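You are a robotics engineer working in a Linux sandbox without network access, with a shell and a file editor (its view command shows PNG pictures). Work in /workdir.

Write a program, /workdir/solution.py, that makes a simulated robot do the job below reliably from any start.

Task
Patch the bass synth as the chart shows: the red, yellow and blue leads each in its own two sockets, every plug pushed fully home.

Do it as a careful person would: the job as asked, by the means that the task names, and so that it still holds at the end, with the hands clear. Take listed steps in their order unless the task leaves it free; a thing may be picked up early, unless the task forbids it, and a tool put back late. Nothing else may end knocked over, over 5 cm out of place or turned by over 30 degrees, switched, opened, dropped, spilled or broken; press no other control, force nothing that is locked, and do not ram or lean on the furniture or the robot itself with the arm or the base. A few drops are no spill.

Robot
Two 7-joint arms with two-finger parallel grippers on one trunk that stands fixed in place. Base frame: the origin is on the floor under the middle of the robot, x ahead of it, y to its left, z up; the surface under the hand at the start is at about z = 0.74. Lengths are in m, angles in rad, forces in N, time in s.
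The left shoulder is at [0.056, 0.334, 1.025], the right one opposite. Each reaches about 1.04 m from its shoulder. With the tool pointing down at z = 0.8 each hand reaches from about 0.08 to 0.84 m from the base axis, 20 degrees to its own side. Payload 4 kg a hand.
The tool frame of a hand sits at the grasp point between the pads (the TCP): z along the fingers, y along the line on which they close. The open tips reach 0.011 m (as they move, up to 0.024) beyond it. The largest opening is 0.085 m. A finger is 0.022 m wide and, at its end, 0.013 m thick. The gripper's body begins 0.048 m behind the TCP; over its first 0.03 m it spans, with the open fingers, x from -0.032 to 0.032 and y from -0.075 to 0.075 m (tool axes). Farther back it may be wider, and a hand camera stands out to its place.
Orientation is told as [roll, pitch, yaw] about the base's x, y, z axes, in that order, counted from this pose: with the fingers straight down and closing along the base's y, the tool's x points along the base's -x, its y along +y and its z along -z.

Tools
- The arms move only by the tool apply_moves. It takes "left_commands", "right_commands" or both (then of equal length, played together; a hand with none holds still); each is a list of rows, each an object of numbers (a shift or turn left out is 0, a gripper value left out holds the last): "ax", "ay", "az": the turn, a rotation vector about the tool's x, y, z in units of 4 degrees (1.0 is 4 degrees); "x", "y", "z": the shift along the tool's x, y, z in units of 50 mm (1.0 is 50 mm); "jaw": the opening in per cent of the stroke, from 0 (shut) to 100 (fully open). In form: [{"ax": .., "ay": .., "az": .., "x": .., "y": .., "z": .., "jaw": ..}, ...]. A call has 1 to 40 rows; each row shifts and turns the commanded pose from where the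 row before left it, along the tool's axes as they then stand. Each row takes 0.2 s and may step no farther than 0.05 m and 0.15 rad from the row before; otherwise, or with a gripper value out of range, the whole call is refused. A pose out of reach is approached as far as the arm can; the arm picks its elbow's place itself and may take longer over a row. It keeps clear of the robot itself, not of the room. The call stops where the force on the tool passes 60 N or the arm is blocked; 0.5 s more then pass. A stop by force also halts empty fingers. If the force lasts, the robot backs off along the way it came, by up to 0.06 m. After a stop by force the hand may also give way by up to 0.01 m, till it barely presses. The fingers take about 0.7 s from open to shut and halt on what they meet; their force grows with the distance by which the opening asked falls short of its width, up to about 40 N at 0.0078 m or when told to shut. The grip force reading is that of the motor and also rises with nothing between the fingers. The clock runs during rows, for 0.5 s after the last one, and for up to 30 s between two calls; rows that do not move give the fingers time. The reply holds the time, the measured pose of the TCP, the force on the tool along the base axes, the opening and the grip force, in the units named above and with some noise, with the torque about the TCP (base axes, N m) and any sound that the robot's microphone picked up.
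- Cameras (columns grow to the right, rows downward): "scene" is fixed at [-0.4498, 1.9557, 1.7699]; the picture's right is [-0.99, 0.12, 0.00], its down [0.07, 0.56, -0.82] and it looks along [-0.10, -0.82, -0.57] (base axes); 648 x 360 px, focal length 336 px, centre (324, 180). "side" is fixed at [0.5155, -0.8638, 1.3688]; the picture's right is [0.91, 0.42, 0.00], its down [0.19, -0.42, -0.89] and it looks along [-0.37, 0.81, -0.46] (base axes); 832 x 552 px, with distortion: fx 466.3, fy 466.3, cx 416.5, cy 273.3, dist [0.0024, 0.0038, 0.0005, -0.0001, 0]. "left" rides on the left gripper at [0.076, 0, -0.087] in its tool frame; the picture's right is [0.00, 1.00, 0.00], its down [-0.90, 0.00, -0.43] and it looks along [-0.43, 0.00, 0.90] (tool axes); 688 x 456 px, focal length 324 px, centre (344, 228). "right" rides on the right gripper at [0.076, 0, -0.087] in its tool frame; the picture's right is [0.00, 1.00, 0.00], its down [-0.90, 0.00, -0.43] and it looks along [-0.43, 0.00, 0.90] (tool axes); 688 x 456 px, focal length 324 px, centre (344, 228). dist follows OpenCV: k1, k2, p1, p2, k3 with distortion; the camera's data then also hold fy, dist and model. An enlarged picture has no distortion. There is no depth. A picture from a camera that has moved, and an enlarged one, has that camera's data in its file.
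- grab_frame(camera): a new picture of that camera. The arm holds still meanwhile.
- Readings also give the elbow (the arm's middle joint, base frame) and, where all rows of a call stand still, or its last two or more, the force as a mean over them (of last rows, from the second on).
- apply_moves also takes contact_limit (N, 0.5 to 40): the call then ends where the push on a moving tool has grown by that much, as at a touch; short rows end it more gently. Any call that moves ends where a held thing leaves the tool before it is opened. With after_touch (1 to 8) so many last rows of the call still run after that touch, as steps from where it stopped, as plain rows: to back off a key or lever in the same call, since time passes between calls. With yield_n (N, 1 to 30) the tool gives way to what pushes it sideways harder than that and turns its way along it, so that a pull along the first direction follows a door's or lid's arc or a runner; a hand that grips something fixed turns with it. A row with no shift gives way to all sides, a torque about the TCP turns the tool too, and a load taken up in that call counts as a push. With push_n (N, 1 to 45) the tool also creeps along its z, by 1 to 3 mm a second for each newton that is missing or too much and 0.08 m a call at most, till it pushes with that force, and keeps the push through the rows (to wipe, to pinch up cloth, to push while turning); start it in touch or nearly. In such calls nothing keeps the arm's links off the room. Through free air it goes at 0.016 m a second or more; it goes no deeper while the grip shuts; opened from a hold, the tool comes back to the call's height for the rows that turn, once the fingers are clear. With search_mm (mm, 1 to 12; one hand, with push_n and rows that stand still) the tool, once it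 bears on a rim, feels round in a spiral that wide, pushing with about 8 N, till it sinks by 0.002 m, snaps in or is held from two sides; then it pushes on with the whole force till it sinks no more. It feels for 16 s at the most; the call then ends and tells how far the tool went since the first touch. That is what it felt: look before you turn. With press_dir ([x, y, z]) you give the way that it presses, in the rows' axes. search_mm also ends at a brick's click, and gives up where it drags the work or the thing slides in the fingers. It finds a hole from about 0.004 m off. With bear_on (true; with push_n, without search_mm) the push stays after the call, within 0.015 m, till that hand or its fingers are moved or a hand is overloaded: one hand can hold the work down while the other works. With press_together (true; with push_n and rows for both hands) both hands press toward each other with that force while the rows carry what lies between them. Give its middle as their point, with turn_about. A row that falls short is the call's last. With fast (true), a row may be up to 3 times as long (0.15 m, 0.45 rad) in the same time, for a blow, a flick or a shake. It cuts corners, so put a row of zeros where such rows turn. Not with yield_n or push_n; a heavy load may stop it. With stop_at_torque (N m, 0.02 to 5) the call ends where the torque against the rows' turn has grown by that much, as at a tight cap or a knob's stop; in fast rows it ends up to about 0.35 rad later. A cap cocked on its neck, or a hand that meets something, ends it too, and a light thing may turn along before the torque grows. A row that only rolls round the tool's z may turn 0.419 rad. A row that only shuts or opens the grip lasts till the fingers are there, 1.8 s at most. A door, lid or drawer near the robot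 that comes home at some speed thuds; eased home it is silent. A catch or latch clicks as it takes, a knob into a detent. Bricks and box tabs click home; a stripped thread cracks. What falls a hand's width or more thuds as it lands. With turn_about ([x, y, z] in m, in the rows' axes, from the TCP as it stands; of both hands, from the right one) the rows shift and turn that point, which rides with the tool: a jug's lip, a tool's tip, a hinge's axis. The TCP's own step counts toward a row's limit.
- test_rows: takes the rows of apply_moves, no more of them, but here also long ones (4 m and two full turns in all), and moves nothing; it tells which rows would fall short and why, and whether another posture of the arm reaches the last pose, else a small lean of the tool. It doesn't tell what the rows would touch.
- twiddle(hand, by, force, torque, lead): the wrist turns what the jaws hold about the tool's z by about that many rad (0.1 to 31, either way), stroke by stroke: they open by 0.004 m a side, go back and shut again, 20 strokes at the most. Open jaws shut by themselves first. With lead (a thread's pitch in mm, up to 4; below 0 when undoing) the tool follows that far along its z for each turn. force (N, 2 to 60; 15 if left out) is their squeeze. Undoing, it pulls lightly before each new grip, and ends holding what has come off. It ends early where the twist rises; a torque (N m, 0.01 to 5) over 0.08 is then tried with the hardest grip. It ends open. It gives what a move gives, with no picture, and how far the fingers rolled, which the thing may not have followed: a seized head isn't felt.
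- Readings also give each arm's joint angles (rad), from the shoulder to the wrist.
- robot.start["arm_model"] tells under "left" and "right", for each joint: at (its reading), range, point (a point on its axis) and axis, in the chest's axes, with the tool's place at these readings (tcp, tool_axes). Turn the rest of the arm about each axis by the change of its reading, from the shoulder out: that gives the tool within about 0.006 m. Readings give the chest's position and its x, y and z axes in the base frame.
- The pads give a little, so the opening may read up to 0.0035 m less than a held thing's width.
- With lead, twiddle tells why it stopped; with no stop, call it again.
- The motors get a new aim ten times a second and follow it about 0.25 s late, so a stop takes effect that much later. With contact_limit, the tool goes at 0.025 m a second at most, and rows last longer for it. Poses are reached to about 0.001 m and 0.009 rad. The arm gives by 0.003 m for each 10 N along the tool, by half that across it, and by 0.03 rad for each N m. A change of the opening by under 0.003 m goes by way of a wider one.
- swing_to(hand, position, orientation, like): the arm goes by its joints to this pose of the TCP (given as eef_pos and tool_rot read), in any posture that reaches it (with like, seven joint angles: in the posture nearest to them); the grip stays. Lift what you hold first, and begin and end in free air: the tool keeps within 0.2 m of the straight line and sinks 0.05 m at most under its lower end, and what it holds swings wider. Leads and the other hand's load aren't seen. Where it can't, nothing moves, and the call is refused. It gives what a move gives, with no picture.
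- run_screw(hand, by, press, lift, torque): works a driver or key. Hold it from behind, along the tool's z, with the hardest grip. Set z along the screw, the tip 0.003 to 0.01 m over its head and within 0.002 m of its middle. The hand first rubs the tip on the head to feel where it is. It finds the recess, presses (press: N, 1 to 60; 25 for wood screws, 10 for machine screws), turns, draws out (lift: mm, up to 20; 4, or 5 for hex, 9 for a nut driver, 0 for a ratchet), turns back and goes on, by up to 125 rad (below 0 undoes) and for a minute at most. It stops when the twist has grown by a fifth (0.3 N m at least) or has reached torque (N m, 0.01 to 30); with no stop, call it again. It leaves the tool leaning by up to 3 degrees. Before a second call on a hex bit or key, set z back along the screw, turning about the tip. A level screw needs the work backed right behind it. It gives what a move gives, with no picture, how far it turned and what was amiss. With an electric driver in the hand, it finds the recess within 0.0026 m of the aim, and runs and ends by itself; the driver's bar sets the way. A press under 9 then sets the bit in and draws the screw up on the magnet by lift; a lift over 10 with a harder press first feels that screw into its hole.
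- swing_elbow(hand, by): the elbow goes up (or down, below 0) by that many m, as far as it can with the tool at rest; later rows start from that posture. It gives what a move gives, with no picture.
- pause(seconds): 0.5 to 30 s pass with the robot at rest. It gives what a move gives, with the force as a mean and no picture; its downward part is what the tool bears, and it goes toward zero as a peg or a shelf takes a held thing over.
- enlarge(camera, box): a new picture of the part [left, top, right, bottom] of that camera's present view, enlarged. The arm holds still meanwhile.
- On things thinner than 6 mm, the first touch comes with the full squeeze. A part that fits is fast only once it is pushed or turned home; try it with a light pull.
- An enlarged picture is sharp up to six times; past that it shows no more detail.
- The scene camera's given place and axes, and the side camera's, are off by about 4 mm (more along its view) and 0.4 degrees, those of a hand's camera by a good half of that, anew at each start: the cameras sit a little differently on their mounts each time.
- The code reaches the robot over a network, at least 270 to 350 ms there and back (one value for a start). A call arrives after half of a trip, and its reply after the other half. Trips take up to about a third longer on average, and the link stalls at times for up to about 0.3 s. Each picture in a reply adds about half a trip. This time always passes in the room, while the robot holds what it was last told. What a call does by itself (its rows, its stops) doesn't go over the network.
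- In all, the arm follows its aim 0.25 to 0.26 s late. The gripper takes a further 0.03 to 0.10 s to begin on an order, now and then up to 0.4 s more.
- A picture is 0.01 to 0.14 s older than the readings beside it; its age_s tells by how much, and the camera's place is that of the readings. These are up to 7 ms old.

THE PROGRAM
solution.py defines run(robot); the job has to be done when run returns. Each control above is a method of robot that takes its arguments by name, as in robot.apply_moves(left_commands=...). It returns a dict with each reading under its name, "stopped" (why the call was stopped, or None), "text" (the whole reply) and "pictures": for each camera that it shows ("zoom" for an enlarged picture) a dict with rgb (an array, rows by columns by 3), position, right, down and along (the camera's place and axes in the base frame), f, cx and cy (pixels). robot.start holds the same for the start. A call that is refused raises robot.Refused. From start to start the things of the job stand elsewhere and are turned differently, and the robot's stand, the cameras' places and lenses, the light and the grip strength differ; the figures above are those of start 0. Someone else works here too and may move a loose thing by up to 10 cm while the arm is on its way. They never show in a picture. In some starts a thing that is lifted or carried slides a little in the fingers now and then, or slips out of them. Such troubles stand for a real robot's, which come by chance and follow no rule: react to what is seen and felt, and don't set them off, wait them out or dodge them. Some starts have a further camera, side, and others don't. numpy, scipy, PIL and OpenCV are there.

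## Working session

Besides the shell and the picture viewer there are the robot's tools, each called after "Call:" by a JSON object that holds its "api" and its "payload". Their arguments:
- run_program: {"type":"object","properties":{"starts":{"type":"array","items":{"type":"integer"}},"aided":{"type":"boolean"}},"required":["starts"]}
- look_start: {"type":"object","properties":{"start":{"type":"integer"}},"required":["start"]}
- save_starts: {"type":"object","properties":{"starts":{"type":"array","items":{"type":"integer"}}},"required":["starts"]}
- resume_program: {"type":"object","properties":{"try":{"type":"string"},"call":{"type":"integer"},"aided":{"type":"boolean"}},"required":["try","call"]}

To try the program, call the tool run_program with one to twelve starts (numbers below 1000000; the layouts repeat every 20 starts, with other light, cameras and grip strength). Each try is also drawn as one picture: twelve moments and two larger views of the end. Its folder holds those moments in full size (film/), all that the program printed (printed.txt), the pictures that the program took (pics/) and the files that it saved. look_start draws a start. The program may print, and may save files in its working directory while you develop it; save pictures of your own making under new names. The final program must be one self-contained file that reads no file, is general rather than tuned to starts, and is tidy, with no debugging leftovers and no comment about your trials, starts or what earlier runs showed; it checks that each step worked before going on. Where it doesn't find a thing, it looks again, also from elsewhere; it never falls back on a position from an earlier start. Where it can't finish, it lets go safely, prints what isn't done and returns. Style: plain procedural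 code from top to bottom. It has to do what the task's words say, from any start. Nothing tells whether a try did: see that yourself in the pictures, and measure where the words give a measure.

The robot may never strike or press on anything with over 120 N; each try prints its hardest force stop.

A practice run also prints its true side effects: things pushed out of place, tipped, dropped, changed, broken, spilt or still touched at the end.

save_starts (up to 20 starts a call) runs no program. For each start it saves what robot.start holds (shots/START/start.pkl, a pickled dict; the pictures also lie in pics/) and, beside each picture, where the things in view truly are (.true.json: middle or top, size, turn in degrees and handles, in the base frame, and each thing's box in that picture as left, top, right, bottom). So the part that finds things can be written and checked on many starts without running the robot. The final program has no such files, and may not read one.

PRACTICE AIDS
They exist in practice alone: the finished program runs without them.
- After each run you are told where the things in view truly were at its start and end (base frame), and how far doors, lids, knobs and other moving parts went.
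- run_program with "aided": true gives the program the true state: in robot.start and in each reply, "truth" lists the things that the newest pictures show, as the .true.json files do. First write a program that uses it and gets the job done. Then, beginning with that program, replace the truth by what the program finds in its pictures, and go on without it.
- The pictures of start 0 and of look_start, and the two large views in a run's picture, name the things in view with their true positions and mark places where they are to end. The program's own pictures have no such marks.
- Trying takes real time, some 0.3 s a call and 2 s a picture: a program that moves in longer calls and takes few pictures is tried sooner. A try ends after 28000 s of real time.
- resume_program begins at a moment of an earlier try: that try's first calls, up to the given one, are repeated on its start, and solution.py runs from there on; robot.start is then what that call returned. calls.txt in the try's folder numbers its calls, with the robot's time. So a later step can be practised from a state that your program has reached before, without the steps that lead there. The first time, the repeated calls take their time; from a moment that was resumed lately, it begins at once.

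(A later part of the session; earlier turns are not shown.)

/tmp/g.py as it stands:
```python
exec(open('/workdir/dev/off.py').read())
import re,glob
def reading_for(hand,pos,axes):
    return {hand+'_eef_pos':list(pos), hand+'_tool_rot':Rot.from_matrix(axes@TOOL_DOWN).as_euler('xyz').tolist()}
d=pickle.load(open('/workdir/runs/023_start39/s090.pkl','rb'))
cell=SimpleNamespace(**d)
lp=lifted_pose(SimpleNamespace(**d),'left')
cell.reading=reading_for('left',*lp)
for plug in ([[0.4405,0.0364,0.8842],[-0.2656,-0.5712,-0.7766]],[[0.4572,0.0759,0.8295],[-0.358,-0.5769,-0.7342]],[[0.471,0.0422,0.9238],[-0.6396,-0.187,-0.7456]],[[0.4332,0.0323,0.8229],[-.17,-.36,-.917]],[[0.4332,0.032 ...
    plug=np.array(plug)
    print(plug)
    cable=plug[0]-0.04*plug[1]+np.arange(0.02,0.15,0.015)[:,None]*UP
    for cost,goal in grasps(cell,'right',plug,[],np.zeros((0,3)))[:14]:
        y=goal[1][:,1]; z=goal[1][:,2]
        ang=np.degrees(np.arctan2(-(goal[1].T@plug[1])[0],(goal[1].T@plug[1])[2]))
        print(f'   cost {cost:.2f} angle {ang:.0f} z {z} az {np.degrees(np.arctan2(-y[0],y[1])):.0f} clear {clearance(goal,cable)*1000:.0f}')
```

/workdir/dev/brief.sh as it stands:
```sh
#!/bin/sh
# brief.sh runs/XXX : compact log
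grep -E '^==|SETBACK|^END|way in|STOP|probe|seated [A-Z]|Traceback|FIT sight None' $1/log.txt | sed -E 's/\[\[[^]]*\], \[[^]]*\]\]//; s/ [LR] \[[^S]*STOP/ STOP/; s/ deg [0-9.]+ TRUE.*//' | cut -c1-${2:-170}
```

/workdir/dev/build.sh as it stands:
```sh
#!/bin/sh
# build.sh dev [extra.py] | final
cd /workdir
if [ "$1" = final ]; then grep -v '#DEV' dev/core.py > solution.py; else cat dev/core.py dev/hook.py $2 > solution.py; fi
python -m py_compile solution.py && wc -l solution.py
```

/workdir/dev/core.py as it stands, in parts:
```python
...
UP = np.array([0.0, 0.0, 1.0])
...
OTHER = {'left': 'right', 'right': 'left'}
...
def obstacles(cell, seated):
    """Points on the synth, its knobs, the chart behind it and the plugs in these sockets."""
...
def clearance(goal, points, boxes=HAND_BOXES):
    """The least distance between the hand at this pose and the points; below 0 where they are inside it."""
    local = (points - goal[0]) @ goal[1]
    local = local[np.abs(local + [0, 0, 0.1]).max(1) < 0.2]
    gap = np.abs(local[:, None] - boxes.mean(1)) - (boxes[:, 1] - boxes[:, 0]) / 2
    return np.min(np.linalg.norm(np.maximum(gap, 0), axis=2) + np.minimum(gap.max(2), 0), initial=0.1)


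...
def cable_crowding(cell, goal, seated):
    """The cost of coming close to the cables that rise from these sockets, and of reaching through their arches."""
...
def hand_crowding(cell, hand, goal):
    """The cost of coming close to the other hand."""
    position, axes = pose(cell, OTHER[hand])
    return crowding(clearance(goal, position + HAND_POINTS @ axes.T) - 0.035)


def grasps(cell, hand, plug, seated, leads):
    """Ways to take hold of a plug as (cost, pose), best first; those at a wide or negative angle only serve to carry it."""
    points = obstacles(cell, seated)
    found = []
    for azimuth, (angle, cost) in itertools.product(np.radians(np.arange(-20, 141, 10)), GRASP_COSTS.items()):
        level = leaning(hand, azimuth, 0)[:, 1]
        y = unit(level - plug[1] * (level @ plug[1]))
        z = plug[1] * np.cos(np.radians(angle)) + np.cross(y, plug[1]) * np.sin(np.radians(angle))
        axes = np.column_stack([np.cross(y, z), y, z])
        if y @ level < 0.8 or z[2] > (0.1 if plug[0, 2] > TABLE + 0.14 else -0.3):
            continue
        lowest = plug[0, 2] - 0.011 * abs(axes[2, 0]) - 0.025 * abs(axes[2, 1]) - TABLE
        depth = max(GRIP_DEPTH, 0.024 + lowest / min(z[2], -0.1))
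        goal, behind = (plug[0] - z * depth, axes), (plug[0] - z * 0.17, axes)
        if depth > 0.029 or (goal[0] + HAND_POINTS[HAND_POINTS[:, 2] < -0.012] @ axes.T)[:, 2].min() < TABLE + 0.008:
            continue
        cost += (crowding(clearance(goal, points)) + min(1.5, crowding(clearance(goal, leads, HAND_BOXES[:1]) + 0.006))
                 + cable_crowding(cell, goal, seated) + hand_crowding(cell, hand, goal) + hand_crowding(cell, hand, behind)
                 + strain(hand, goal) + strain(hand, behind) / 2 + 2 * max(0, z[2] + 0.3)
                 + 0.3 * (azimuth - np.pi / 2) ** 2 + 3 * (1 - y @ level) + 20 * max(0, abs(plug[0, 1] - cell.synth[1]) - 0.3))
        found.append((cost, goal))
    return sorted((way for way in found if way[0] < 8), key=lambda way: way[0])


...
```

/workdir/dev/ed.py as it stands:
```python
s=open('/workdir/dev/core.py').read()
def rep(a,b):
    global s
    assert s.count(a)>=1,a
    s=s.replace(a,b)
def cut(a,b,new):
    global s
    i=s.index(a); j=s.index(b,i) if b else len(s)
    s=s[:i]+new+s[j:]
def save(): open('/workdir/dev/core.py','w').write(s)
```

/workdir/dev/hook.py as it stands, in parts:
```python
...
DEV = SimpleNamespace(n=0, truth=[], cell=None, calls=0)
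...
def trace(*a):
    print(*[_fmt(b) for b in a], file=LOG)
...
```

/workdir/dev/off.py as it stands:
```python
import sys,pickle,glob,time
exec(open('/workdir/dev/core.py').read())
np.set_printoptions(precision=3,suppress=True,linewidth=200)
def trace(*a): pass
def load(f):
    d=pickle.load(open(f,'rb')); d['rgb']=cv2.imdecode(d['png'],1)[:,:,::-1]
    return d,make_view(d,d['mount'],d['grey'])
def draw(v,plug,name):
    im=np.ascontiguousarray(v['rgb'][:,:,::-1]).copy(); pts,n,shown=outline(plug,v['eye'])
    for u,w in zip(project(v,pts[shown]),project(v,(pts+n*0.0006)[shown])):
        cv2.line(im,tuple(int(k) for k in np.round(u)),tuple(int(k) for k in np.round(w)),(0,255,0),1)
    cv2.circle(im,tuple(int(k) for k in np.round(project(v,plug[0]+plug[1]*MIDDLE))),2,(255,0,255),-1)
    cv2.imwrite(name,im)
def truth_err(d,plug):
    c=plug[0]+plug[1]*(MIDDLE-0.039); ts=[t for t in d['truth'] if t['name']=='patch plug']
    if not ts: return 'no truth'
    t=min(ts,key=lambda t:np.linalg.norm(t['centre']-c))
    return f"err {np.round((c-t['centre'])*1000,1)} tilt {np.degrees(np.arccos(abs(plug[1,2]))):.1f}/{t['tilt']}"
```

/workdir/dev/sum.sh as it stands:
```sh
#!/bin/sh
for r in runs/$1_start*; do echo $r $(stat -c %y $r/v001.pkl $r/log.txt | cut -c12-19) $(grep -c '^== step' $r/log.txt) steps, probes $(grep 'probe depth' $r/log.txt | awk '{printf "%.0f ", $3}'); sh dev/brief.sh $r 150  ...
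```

```bash
cd /workdir && python - <<'EOF'
exec(open('dev/ed.py').read())
rep('''    points = obstacles(cell, seated)
    found = []
    for azimuth, (angle, cost) in''','''    points = obstacles(cell, seated)
    hung_by = plug[0] - 0.04 * plug[1] + np.arange(0.02, 0.15 if plug[1, 2] < -0.5 else 0, 0.015)[:, None] * UP
    found = []
    for azimuth, (angle, cost) in''')
rep('''                 + cable_crowding(cell, goal, seated) + hand_crowding(cell, hand, goal) + hand_crowding(cell, hand, behind)
''','''                 + cable_crowding(cell, goal, seated) + 30 * max(0, 0.012 - clearance(goal, hung_by))
                 + hand_crowding(cell, hand, goal) + hand_crowding(cell, hand, behind)
''')
save()
EOF
python /tmp/g.py | grep -A2 '^ \[' | cut -c1-90
cat > /tmp/x_other.py <<'EOF'

_easiest = easiest_plug
def easiest_plug(cell, colour):
    if not getattr(DEV, 'once', False):
        DEV.once = True
        if int(cell.robot.start['pictures']['left']['rgb'].astype(np.int64).sum()) % 3 == 0:
            trace('OTHER END')
            cell.mistaken.append(np.array([0.5947, 0.25, 0.747]))
    return _easiest(cell, colour)
EOF
sh dev/build.sh dev /tmp/x_other.py
```

```text
 [-0.266 -0.571 -0.777]]
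   cost 0.36 angle 57 z [-0.393  0.372 -0.841] az -84 clear 12
   cost 0.47 angle 57 z [-0.266  0.377 -0.887] az -92 clear 4
--
 [-0.358 -0.577 -0.734]]
   cost 0.38 angle 57 z [-0.315  0.366 -0.876] az -96 clear 10
   cost 0.51 angle 57 z [-0.195  0.345 -0.918] az -103 clear 2
--
 [-0.64  -0.187 -0.746]]
   cost 0.43 angle 57 z [ 0.004  0.508 -0.861] az -136 clear 12
   cost 0.51 angle 57 z [-0.095  0.595 -0.798] az -127 clear 15
--
 [-0.17  -0.36  -0.917]]
   cost 0.25 angle 57 z [-0.5    0.509 -0.701] az -65 clear 12
   cost 0.34 angle 57 z [-0.367  0.557 -0.744] az -75 clear 6
--
 [ 0.    -0.08  -0.997]]
   cost 0.00 angle 57 z [ 0.     0.793 -0.61 ] az -90 clear 24
   cost 0.01 angle 57 z [ 0.145  0.78  -0.609] az -100 clear 24
--
 [ 0.2   -0.57  -0.8  ]]
   cost 0.43 angle 57 z [ 0.357  0.372 -0.86 ] az -98 clear 7
   cost 0.50 angle 57 z [ 0.486  0.343 -0.807] az -107 clear 14
--
 [ 0.    -0.57  -0.82 ]]
   cost 0.59 angle 57 z [ 0.475  0.256 -0.84 ] az -120 clear 6
   cost 0.62 angle 57 z [ 0.359  0.311 -0.879] az -111 clear -2
1456 solution.py
```

Call:
{"api": "run_program", "payload": {"starts": [39,59,79,99,119,139,159,179], "aided": true}}

```text
start 39: the program ran to its end; ended at 818 s after 385 calls; force stops 0; side effects: none; picture: runs/026_start39/film.png
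truly, at the start (base frame, m): patch lead middle [0.416, 0.088, 0.743]; patch plug middle [0.464, 0.258, 0.747], turned 169.0 degrees; patch plug middle [0.349, -0.075, 0.747], turned -24.0 degrees; patch lead middle [0.405, 0.041, 0.745]; patch plug middle [0.365, 0.212, 0.746], turned 14.0 degrees; patch plug middle [0.432, -0.132, 0.746], turned -175.0 degrees; patch lead middle [0.543, 0.094, 0.743]; patch plug middle [0.598, 0.262, 0.747], turned 162.0 degrees; patch plug middle [0.488, -0.073, 0.747], turned -18.0 degrees; diffuser block middle [0.484, -0.427, 0.78], turned -92.0 degrees; diffuser block middle [0.556, -0.425, 0.78], turned -93.0 degrees; diffuser block middle [0.412, -0.426, 0.78], turned -92.0 degrees; bass synth middle [0.609, -0.077, 0.769], turned -90.0 degrees; bass synth decay knob middle [0.569, -0.012, 0.806], turned to 120.0 degrees (shut 0.0, open 300.0); bass synth tone knob middle [0.568, 0.05, 0.806], turned to 200.0 degrees (shut 0.0, open 300.0); diffuser block middle [0.628, -0.43, 0.78], turned -94.0 degrees
truly, at the end (base frame, m): patch lead middle [0.59, -0.09, 0.909]; patch plug middle [0.614, -0.08, 0.807], turned 93.0 degrees; patch plug middle [0.568, -0.081, 0.807], turned 8.0 degrees; patch lead middle [0.597, -0.155, 0.906]; patch plug middle [0.569, -0.122, 0.807], turned 85.0 degrees; patch plug middle [0.616, -0.203, 0.807], turned 90.0 degrees; patch lead middle [0.613, -0.128, 0.855]; patch plug middle [0.661, -0.12, 0.807], turned 130.0 degrees; patch plug middle [0.569, -0.163, 0.807], turned 37.0 degrees; diffuser block middle [0.412, -0.426, 0.78], turned -92.0 degrees; diffuser block middle [0.484, -0.427, 0.78], turned -92.0 degrees; diffuser block middle [0.34, -0.427, 0.78], turned -86.0 degrees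; diffuser block middle [0.556, -0.425, 0.78], turned -93.0 degrees; demo tin middle [0.445, 0.44, 0.748], turned -90.0 degrees; harmonica box middle [0.36, 0.44, 0.751], turned -93.0 degrees; diffuser block middle [0.412, -0.505, 0.755], turned -90.0 degrees
truly, parts that move: bass synth decay knob turns from 0 (shut) to 300 (open) degrees: 120 at the start, 120 to 120 on the way, 120 at the end; bass synth tone knob turns from 0 (shut) to 300 (open) degrees: 200 at the start, 200 to 200 on the way, 200 at the end; bass synth rate knob turns from 0 (shut) to 300 (open) degrees: 90 at the start, 90 to 90 on the way, 90 at the end; bass synth tune knob turns from 0 (shut) to 300 (open) degrees: 150 at the start, 150 to 150 on the way, 150 at the end
blue lead: the sockets are not where they were
All three leads are patched.

start 59: the program ran to its end; ended at 815 s after 390 calls; force stops 0; side effects: none; picture: runs/026_start59/film.png
truly, at the start (base frame, m): patch lead middle [0.416, 0.088, 0.743]; patch plug middle [0.464, 0.258, 0.747], turned 169.0 degrees; patch plug middle [0.349, -0.075, 0.747], turned -24.0 degrees; patch lead middle [0.405, 0.041, 0.745]; patch plug middle [0.365, 0.212, 0.746], turned 14.0 degrees; patch plug middle [0.432, -0.132, 0.746], turned -175.0 degrees; patch lead middle [0.543, 0.094, 0.743]; patch plug middle [0.598, 0.262, 0.747], turned 162.0 degrees; patch plug middle [0.488, -0.073, 0.747], turned -18.0 degrees; bass synth tone knob middle [0.568, 0.05, 0.806], turned to 200.0 degrees (shut 0.0, open 300.0); bass synth tune knob middle [0.63, 0.051, 0.806], turned to 150.0 degrees (shut 0.0, open 300.0); bass synth decay knob middle [0.569, -0.012, 0.806], turned to 120.0 degrees (shut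 0.0, open 300.0); bass synth rate knob middle [0.631, -0.011, 0.805], turned to 90.0 degrees (shut 0.0, open 300.0); bass synth middle [0.609, -0.077, 0.769], turned -90.0 degrees; strap lock box middle [0.535, 0.44, 0.749], turned -86.0 degrees; demo tin middle [0.445, 0.44, 0.748], turned -90.0 degrees
truly, at the end (base frame, m): patch lead middle [0.587, -0.087, 0.909]; patch plug middle [0.612, -0.079, 0.807], turned 92.0 degrees; patch plug middle [0.566, -0.078, 0.807], turned 4.0 degrees; patch lead middle [0.591, -0.152, 0.906]; patch plug middle [0.565, -0.118, 0.807], turned 80.0 degrees; patch plug middle [0.609, -0.202, 0.807], turned 91.0 degrees; patch lead middle [0.604, -0.136, 0.845]; patch plug middle [0.657, -0.121, 0.807], turned 126.0 degrees; patch plug middle [0.564, -0.16, 0.807], turned 44.0 degrees; diffuser block middle [0.412, -0.426, 0.78], turned -92.0 degrees; diffuser block middle [0.484, -0.427, 0.78], turned -92.0 degrees; diffuser block middle [0.34, -0.427, 0.78], turned -86.0 degrees; diffuser block middle [0.556, -0.425, 0.78], turned -93.0 degrees; demo tin middle [0.445, 0.44, 0.748], turned -90.0 degrees; harmonica box middle [0.36, 0.44, 0.751], turned -93.0 degrees; diffuser block middle [0.412, -0.505, 0.755], turned -90.0 degrees
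truly, parts that move: bass synth tone knob turns from 0 (shut) to 300 (open) degrees: 200 at the start, 200 to 200 on the way, 200 at the end; bass synth tune knob turns from 0 (shut) to 300 (open) degrees: 150 at the start, 150 to 150 on the way, 150 at the end; bass synth decay knob turns from 0 (shut) to 300 (open) degrees: 120 at the start, 120 to 120 on the way, 120 at the end; bass synth rate knob turns from 0 (shut) to 300 (open) degrees: 90 at the start, 90 to 90 on the way, 90 at the end
blue lead: the blue plug has slid in the fingers
All three leads are patched.

start 79: the program ran to its end; ended at 783 s after 390 calls; force stops 0; side effects: none; picture: runs/026_start79/film.png
truly, at the start (base frame, m): patch lead middle [0.416, 0.088, 0.743]; patch plug middle [0.464, 0.258, 0.747], turned 169.0 degrees; patch plug middle [0.349, -0.075, 0.747], turned -24.0 degrees; patch lead middle [0.405, 0.041, 0.745]; patch plug middle [0.365, 0.212, 0.746], turned 14.0 degrees; patch plug middle [0.432, -0.132, 0.746], turned -175.0 degrees; patch lead middle [0.543, 0.094, 0.743]; patch plug middle [0.598, 0.262, 0.747], turned 162.0 degrees; patch plug middle [0.488, -0.073, 0.747], turned -18.0 degrees; bass synth decay knob middle [0.569, -0.012, 0.806], turned to 120.0 degrees (shut 0.0, open 300.0); bass synth middle [0.609, -0.078, 0.769], turned -90.0 degrees; bass synth rate knob middle [0.631, -0.012, 0.805], turned to 90.0 degrees (shut 0.0, open 300.0); bass synth tone knob middle [0.568, 0.05, 0.806], turned to 200.0 degrees (shut 0.0, open 300.0); bass synth tune knob middle [0.63, 0.05, 0.806], turned to 150.0 degrees (shut 0.0, open 300.0); diffuser block middle [0.484, -0.427, 0.78], turned -92.0 degrees; diffuser block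 middle [0.556, -0.425, 0.78], turned -93.0 degrees
truly, at the end (base frame, m): patch lead middle [0.59, -0.089, 0.909]; patch plug middle [0.615, -0.08, 0.807], turned 93.0 degrees; patch plug middle [0.569, -0.08, 0.807], turned 4.0 degrees; patch lead middle [0.597, -0.154, 0.906]; patch plug middle [0.57, -0.121, 0.807], turned 85.0 degrees; patch plug middle [0.616, -0.203, 0.807], turned 91.0 degrees; patch lead middle [0.615, -0.129, 0.851]; patch plug middle [0.662, -0.12, 0.807], turned 160.0 degrees; patch plug middle [0.57, -0.162, 0.807], turned 31.0 degrees; diffuser block middle [0.412, -0.426, 0.78], turned -92.0 degrees; diffuser block middle [0.484, -0.427, 0.78], turned -92.0 degrees; diffuser block middle [0.34, -0.427, 0.78], turned -86.0 degrees; diffuser block middle [0.556, -0.425, 0.78], turned -93.0 degrees; demo tin middle [0.445, 0.44, 0.748], turned -90.0 degrees; harmonica box middle [0.36, 0.44, 0.751], turned -93.0 degrees; diffuser block middle [0.412, -0.506, 0.755], turned -90.0 degrees
truly, parts that move: bass synth decay knob turns from 0 (shut) to 300 (open) degrees: 120 at the start, 120 to 120 on the way, 120 at the end; bass synth rate knob turns from 0 (shut) to 300 (open) degrees: 90 at the start, 90 to 90 on the way, 90 at the end; bass synth tone knob turns from 0 (shut) to 300 (open) degrees: 200 at the start, 200 to 200 on the way, 200 at the end; bass synth tune knob turns from 0 (shut) to 300 (open) degrees: 150 at the start, 150 to 150 on the way, 150 at the end
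blue lead: the sockets are not where they were
All three leads are patched.

start 99: the program ran to its end; ended at 1277 s after 552 calls; force stops 0; side effects: none; picture: runs/026_start99/film.png
truly, at the start (base frame, m): patch lead middle [0.416, 0.088, 0.743]; patch plug middle [0.464, 0.258, 0.747], turned 169.0 degrees; patch plug middle [0.349, -0.075, 0.747], turned -24.0 degrees; patch lead middle [0.405, 0.041, 0.745]; patch plug middle [0.365, 0.212, 0.746], turned 14.0 degrees; patch plug middle [0.432, -0.132, 0.746], turned -175.0 degrees; patch lead middle [0.543, 0.094, 0.743]; patch plug middle [0.598, 0.262, 0.747], turned 162.0 degrees; patch plug middle [0.488, -0.073, 0.747], turned -18.0 degrees; bass synth tone knob middle [0.568, 0.05, 0.806], turned to 200.0 degrees (shut 0.0, open 300.0); bass synth tune knob middle [0.63, 0.051, 0.806], turned to 150.0 degrees (shut 0.0, open 300.0); bass synth decay knob middle [0.569, -0.012, 0.806], turned to 120.0 degrees (shut 0.0, open 300.0); bass synth rate knob middle [0.631, -0.011, 0.805], turned to 90.0 degrees (shut 0.0, open 300.0); diffuser block middle [0.484, -0.427, 0.78], turned -92.0 degrees; diffuser block middle [0.412, -0.426, 0.78], turned -92.0 degrees; diffuser block middle [0.556, -0.425, 0.78], turned -93.0 degrees
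truly, at the end (base frame, m): patch lead middle [0.584, -0.093, 0.907]; patch plug middle [0.612, -0.078, 0.807], turned 92.0 degrees; patch plug middle [0.566, -0.077, 0.807], turned -35.0 degrees; patch lead middle [0.591, -0.152, 0.906]; patch plug middle [0.565, -0.118, 0.807], turned 85.0 degrees; patch plug middle [0.609, -0.201, 0.807], turned 89.0 degrees; patch lead middle [0.609, -0.143, 0.845]; patch plug middle [0.657, -0.12, 0.807], turned 151.0 degrees; patch plug middle [0.564, -0.159, 0.807], turned 42.0 degrees; diffuser block middle [0.412, -0.426, 0.78], turned -92.0 degrees; diffuser block middle [0.484, -0.427, 0.78], turned -92.0 degrees; diffuser block middle [0.34, -0.427, 0.78], turned -86.0 degrees; diffuser block middle [0.556, -0.425, 0.78], turned -93.0 degrees; demo tin middle [0.445, 0.44, 0.748], turned -90.0 degrees; harmonica box middle [0.36, 0.44, 0.751], turned -93.0 degrees; diffuser block middle [0.412, -0.505, 0.755], turned -90.0 degrees
truly, parts that move: bass synth tone knob turns from 0 (shut) to 300 (open) degrees: 200 at the start, 200 to 200 on the way, 200 at the end; bass synth tune knob turns from 0 (shut) to 300 (open) degrees: 150 at the start, 150 to 150 on the way, 150 at the end; bass synth decay knob turns from 0 (shut) to 300 (open) degrees: 120 at the start, 120 to 120 on the way, 120 at the end; bass synth rate knob turns from 0 (shut) to 300 (open) degrees: 90 at the start, 90 to 90 on the way, 90 at the end
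blue lead: the blue plug is out of reach
blue lead: the blue plug could not be taken
blue lead: the blue plug is out of reach
blue lead: the blue plug is out of reach
blue lead: the blue plug could not be taken
blue lead: the blue plug is out of reach
blue lead: no blue plug can be reached
blue lead: the blue plug has slid in the fingers
All three leads are patched.

start 119: the program ran to its end; ended at 827 s after 408 calls; force stops 0; side effects: none; picture: runs/026_start119/film.png
truly, at the start (base frame, m): patch lead middle [0.416, 0.088, 0.743]; patch plug middle [0.464, 0.258, 0.747], turned 169.0 degrees; patch plug middle [0.349, -0.075, 0.747], turned -24.0 degrees; patch lead middle [0.405, 0.041, 0.745]; patch plug middle [0.365, 0.212, 0.746], turned 14.0 degrees; patch plug middle [0.432, -0.132, 0.746], turned -175.0 degrees; patch lead middle [0.543, 0.094, 0.743]; patch plug middle [0.598, 0.262, 0.747], turned 162.0 degrees; patch plug middle [0.488, -0.073, 0.747], turned -18.0 degrees; bass synth tone knob middle [0.568, 0.05, 0.806], turned to 200.0 degrees (shut 0.0, open 300.0); bass synth tune knob middle [0.63, 0.051, 0.806], turned to 150.0 degrees (shut 0.0, open 300.0); bass synth decay knob middle [0.569, -0.012, 0.806], turned to 120.0 degrees (shut 0.0, open 300.0); bass synth rate knob middle [0.631, -0.011, 0.805], turned to 90.0 degrees (shut 0.0, open 300.0); diffuser block middle [0.484, -0.427, 0.78], turned -92.0 degrees; diffuser block middle [0.556, -0.425, 0.78], turned -93.0 degrees; diffuser block middle [0.412, -0.426, 0.78], turned -92.0 degrees
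truly, at the end (base frame, m): patch lead middle [0.591, -0.082, 0.91]; patch plug middle [0.615, -0.078, 0.807], turned 92.0 degrees; patch plug middle [0.569, -0.077, 0.807], turned 21.0 degrees; patch lead middle [0.596, -0.152, 0.906]; patch plug middle [0.569, -0.118, 0.807], turned 93.0 degrees; patch plug middle [0.613, -0.201, 0.807], turned 90.0 degrees; patch lead middle [0.601, -0.122, 0.846]; patch plug middle [0.66, -0.12, 0.807], turned 139.0 degrees; patch plug middle [0.568, -0.159, 0.807], turned 59.0 degrees; diffuser block middle [0.412, -0.426, 0.78], turned -92.0 degrees; diffuser block middle [0.484, -0.427, 0.78], turned -92.0 degrees; diffuser block middle [0.34, -0.427, 0.78], turned -86.0 degrees; diffuser block middle [0.556, -0.425, 0.78], turned -93.0 degrees; demo tin middle [0.445, 0.44, 0.748], turned -90.0 degrees; harmonica box middle [0.36, 0.44, 0.751], turned -93.0 degrees; diffuser block middle [0.412, -0.505, 0.755], turned -90.0 degrees
truly, parts that move: bass synth tone knob turns from 0 (shut) to 300 (open) degrees: 200 at the start, 200 to 200 on the way, 200 at the end; bass synth tune knob turns from 0 (shut) to 300 (open) degrees: 150 at the start, 150 to 150 on the way, 150 at the end; bass synth decay knob turns from 0 (shut) to 300 (open) degrees: 120 at the start, 120 to 120 on the way, 120 at the end; bass synth rate knob turns from 0 (shut) to 300 (open) degrees: 90 at the start, 90 to 90 on the way, 90 at the end
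All three leads are patched.

start 139: the program ran to its end; ended at 790 s after 387 calls; force stops 0; side effects: none; picture: runs/026_start139/film.png
truly, at the start (base frame, m): patch lead middle [0.416, 0.088, 0.743]; patch plug middle [0.464, 0.258, 0.747], turned 169.0 degrees; patch plug middle [0.349, -0.075, 0.747], turned -24.0 degrees; patch lead middle [0.405, 0.041, 0.745]; patch plug middle [0.365, 0.212, 0.746], turned 14.0 degrees; patch plug middle [0.432, -0.132, 0.746], turned -175.0 degrees; patch lead middle [0.543, 0.094, 0.743]; patch plug middle [0.598, 0.262, 0.747], turned 162.0 degrees; patch plug middle [0.488, -0.073, 0.747], turned -18.0 degrees; bass synth tone knob middle [0.568, 0.05, 0.806], turned to 200.0 degrees (shut 0.0, open 300.0); bass synth tune knob middle [0.63, 0.051, 0.806], turned to 150.0 degrees (shut 0.0, open 300.0); bass synth decay knob middle [0.569, -0.012, 0.806], turned to 120.0 degrees (shut 0.0, open 300.0); bass synth rate knob middle [0.631, -0.011, 0.805], turned to 90.0 degrees (shut 0.0, open 300.0); bass synth middle [0.609, -0.077, 0.769], turned -90.0 degrees; strap lock box middle [0.535, 0.44, 0.749], turned -86.0 degrees; demo tin middle [0.445, 0.44, 0.748], turned -90.0 degrees
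truly, at the end (base frame, m): patch lead middle [0.585, -0.089, 0.909]; patch plug middle [0.611, -0.079, 0.807], turned 95.0 degrees; patch plug middle [0.565, -0.079, 0.807], turned -8.0 degrees; patch lead middle [0.592, -0.153, 0.906]; patch plug middle [0.565, -0.12, 0.807], turned 85.0 degrees; patch plug middle [0.61, -0.202, 0.807], turned 91.0 degrees; patch lead middle [0.6, -0.13, 0.846]; patch plug middle [0.657, -0.12, 0.807], turned 138.0 degrees; patch plug middle [0.564, -0.161, 0.807], turned 57.0 degrees; diffuser block middle [0.412, -0.426, 0.78], turned -92.0 degrees; diffuser block middle [0.484, -0.427, 0.78], turned -92.0 degrees; diffuser block middle [0.34, -0.427, 0.78], turned -86.0 degrees; demo tin middle [0.445, 0.44, 0.748], turned -90.0 degrees; diffuser block middle [0.556, -0.425, 0.78], turned -93.0 degrees; harmonica box middle [0.36, 0.44, 0.751], turned -93.0 degrees; strap lock box middle [0.535, 0.44, 0.749], turned -86.0 degrees
truly, parts that move: bass synth tone knob turns from 0 (shut) to 300 (open) degrees: 200 at the start, 200 to 200 on the way, 200 at the end; bass synth tune knob turns from 0 (shut) to 300 (open) degrees: 150 at the start, 150 to 150 on the way, 150 at the end; bass synth decay knob turns from 0 (shut) to 300 (open) degrees: 120 at the start, 120 to 120 on the way, 120 at the end; bass synth rate knob turns from 0 (shut) to 300 (open) degrees: 90 at the start, 90 to 90 on the way, 90 at the end
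All three leads are patched.

start 159: the program ran to its end; ended at 1490 s after 655 calls; force stops 0; side effects: none; picture: runs/026_start159/film.png
truly, at the start (base frame, m): patch lead middle [0.416, 0.088, 0.743]; patch plug middle [0.464, 0.258, 0.747], turned 169.0 degrees; patch plug middle [0.349, -0.075, 0.747], turned -24.0 degrees; patch lead middle [0.405, 0.041, 0.745]; patch plug middle [0.365, 0.212, 0.746], turned 14.0 degrees; patch plug middle [0.432, -0.132, 0.746], turned -175.0 degrees; patch lead middle [0.543, 0.094, 0.743]; patch plug middle [0.598, 0.262, 0.747], turned 162.0 degrees; patch plug middle [0.488, -0.073, 0.747], turned -18.0 degrees; bass synth tone knob middle [0.568, 0.05, 0.806], turned to 200.0 degrees (shut 0.0, open 300.0); bass synth tune knob middle [0.63, 0.051, 0.806], turned to 150.0 degrees (shut 0.0, open 300.0); bass synth decay knob middle [0.569, -0.012, 0.806], turned to 120.0 degrees (shut 0.0, open 300.0); bass synth rate knob middle [0.631, -0.011, 0.805], turned to 90.0 degrees (shut 0.0, open 300.0); bass synth middle [0.609, -0.077, 0.769], turned -90.0 degrees; diffuser block middle [0.412, -0.426, 0.78], turned -92.0 degrees; strap lock box middle [0.535, 0.44, 0.749], turned -86.0 degrees
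truly, at the end (base frame, m): patch lead middle [0.585, -0.086, 0.909]; patch plug middle [0.61, -0.078, 0.807], turned 84.0 degrees; patch plug middle [0.564, -0.077, 0.807], turned 4.0 degrees; patch lead middle [0.587, -0.164, 0.907]; patch plug middle [0.563, -0.118, 0.807], turned 70.0 degrees; patch plug middle [0.607, -0.201, 0.807], turned 94.0 degrees; patch lead middle [0.385, -0.127, 0.756]; patch plug middle [0.43, -0.085, 0.747], turned 116.0 degrees; patch plug middle [0.418, -0.144, 0.748], turned -171.0 degrees; diffuser block middle [0.412, -0.426, 0.78], turned -92.0 degrees; diffuser block middle [0.484, -0.427, 0.78], turned -92.0 degrees; diffuser block middle [0.34, -0.427, 0.78], turned -86.0 degrees; diffuser block middle [0.556, -0.425, 0.78], turned -93.0 degrees; demo tin middle [0.445, 0.44, 0.748], turned -90.0 degrees; harmonica box middle [0.36, 0.44, 0.751], turned -93.0 degrees; strap lock box middle [0.535, 0.44, 0.749], turned -86.0 degrees
truly, parts that move: bass synth tone knob turns from 0 (shut) to 300 (open) degrees: 200 at the start, 200 to 200 on the way, 200 at the end; bass synth tune knob turns from 0 (shut) to 300 (open) degrees: 150 at the start, 150 to 150 on the way, 150 at the end; bass synth decay knob turns from 0 (shut) to 300 (open) degrees: 120 at the start, 120 to 120 on the way, 120 at the end; bass synth rate knob turns from 0 (shut) to 300 (open) degrees: 90 at the start, 90 to 90 on the way, 90 at the end
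blue lead: the blue plug could not be taken
blue lead: the blue plug could not be taken
blue lead: the blue plug could not be taken
blue lead: the blue plug is out of reach
blue lead: the blue plug is out of reach
blue lead: the blue plug is out of reach
blue lead: the blue plug is out of reach
blue lead: the blue plug is out of reach
blue lead: the blue plug is out of reach
blue lead: the blue plug is out of reach
blue lead: the blue plug is out of reach
blue lead: the blue plug is out of reach
blue lead: the blue plug is out of reach
blue lead: the blue plug is out of reach
blue lead: the blue plug is out of reach
blue lead: the blue plug could not be taken
blue lead: the blue plug could not be taken
blue lead: the blue plug could not be taken
blue lead: the blue plug could not be taken
blue lead: the blue plug could not be taken
Not done: the blue lead

start 179: the program ran to its end; ended at 825 s after 399 calls; force stops 0; side effects: none; picture: runs/026_start179/film.png
truly, at the start (base frame, m): patch lead middle [0.416, 0.088, 0.743]; patch plug middle [0.464, 0.258, 0.747], turned 169.0 degrees; patch plug middle [0.349, -0.075, 0.747], turned -24.0 degrees; patch lead middle [0.405, 0.041, 0.745]; patch plug middle [0.365, 0.212, 0.746], turned 14.0 degrees; patch plug middle [0.432, -0.132, 0.746], turned -175.0 degrees; patch lead middle [0.543, 0.094, 0.743]; patch plug middle [0.598, 0.262, 0.747], turned 162.0 degrees; patch plug middle [0.488, -0.073, 0.747], turned -18.0 degrees; bass synth tone knob middle [0.568, 0.05, 0.806], turned to 200.0 degrees (shut 0.0, open 300.0); bass synth decay knob middle [0.569, -0.012, 0.806], turned to 120.0 degrees (shut 0.0, open 300.0); bass synth tune knob middle [0.63, 0.051, 0.806],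 turned to 150.0 degrees (shut 0.0, open 300.0); bass synth middle [0.609, -0.077, 0.769], turned -90.0 degrees; bass synth rate knob middle [0.631, -0.011, 0.805], turned to 90.0 degrees (shut 0.0, open 300.0); diffuser block middle [0.412, -0.426, 0.78], turned -92.0 degrees; diffuser block middle [0.484, -0.427, 0.78], turned -92.0 degrees
truly, at the end (base frame, m): patch lead middle [0.582, -0.088, 0.909]; patch plug middle [0.607, -0.079, 0.807], turned 96.0 degrees; patch plug middle [0.561, -0.079, 0.807], turned 8.0 degrees; patch lead middle [0.588, -0.153, 0.906]; patch plug middle [0.561, -0.12, 0.807], turned 86.0 degrees; patch plug middle [0.607, -0.202, 0.807], turned 91.0 degrees; patch lead middle [0.599, -0.141, 0.846]; patch plug middle [0.653, -0.12, 0.807], turned 146.0 degrees; patch plug middle [0.561, -0.161, 0.807], turned 54.0 degrees; diffuser block middle [0.412, -0.426, 0.78], turned -92.0 degrees; diffuser block middle [0.484, -0.427, 0.78], turned -92.0 degrees; diffuser block middle [0.34, -0.427, 0.78], turned -86.0 degrees; demo tin middle [0.445, 0.44, 0.748], turned -90.0 degrees; diffuser block middle [0.556, -0.425, 0.78], turned -93.0 degrees; harmonica box middle [0.36, 0.44, 0.751], turned -93.0 degrees; diffuser block middle [0.412, -0.505, 0.755], turned -90.0 degrees
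truly, parts that move: bass synth tone knob turns from 0 (shut) to 300 (open) degrees: 200 at the start, 200 to 200 on the way, 200 at the end; bass synth decay knob turns from 0 (shut) to 300 (open) degrees: 120 at the start, 120 to 120 on the way, 120 at the end; bass synth tune knob turns from 0 (shut) to 300 (open) degrees: 150 at the start, 150 to 150 on the way, 150 at the end; bass synth rate knob turns from 0 (shut) to 300 (open) degrees: 90 at the start, 90 to 90 on the way, 90 at the end
blue lead: the blue plug has slid in the fingers
All three leads are patched.
```

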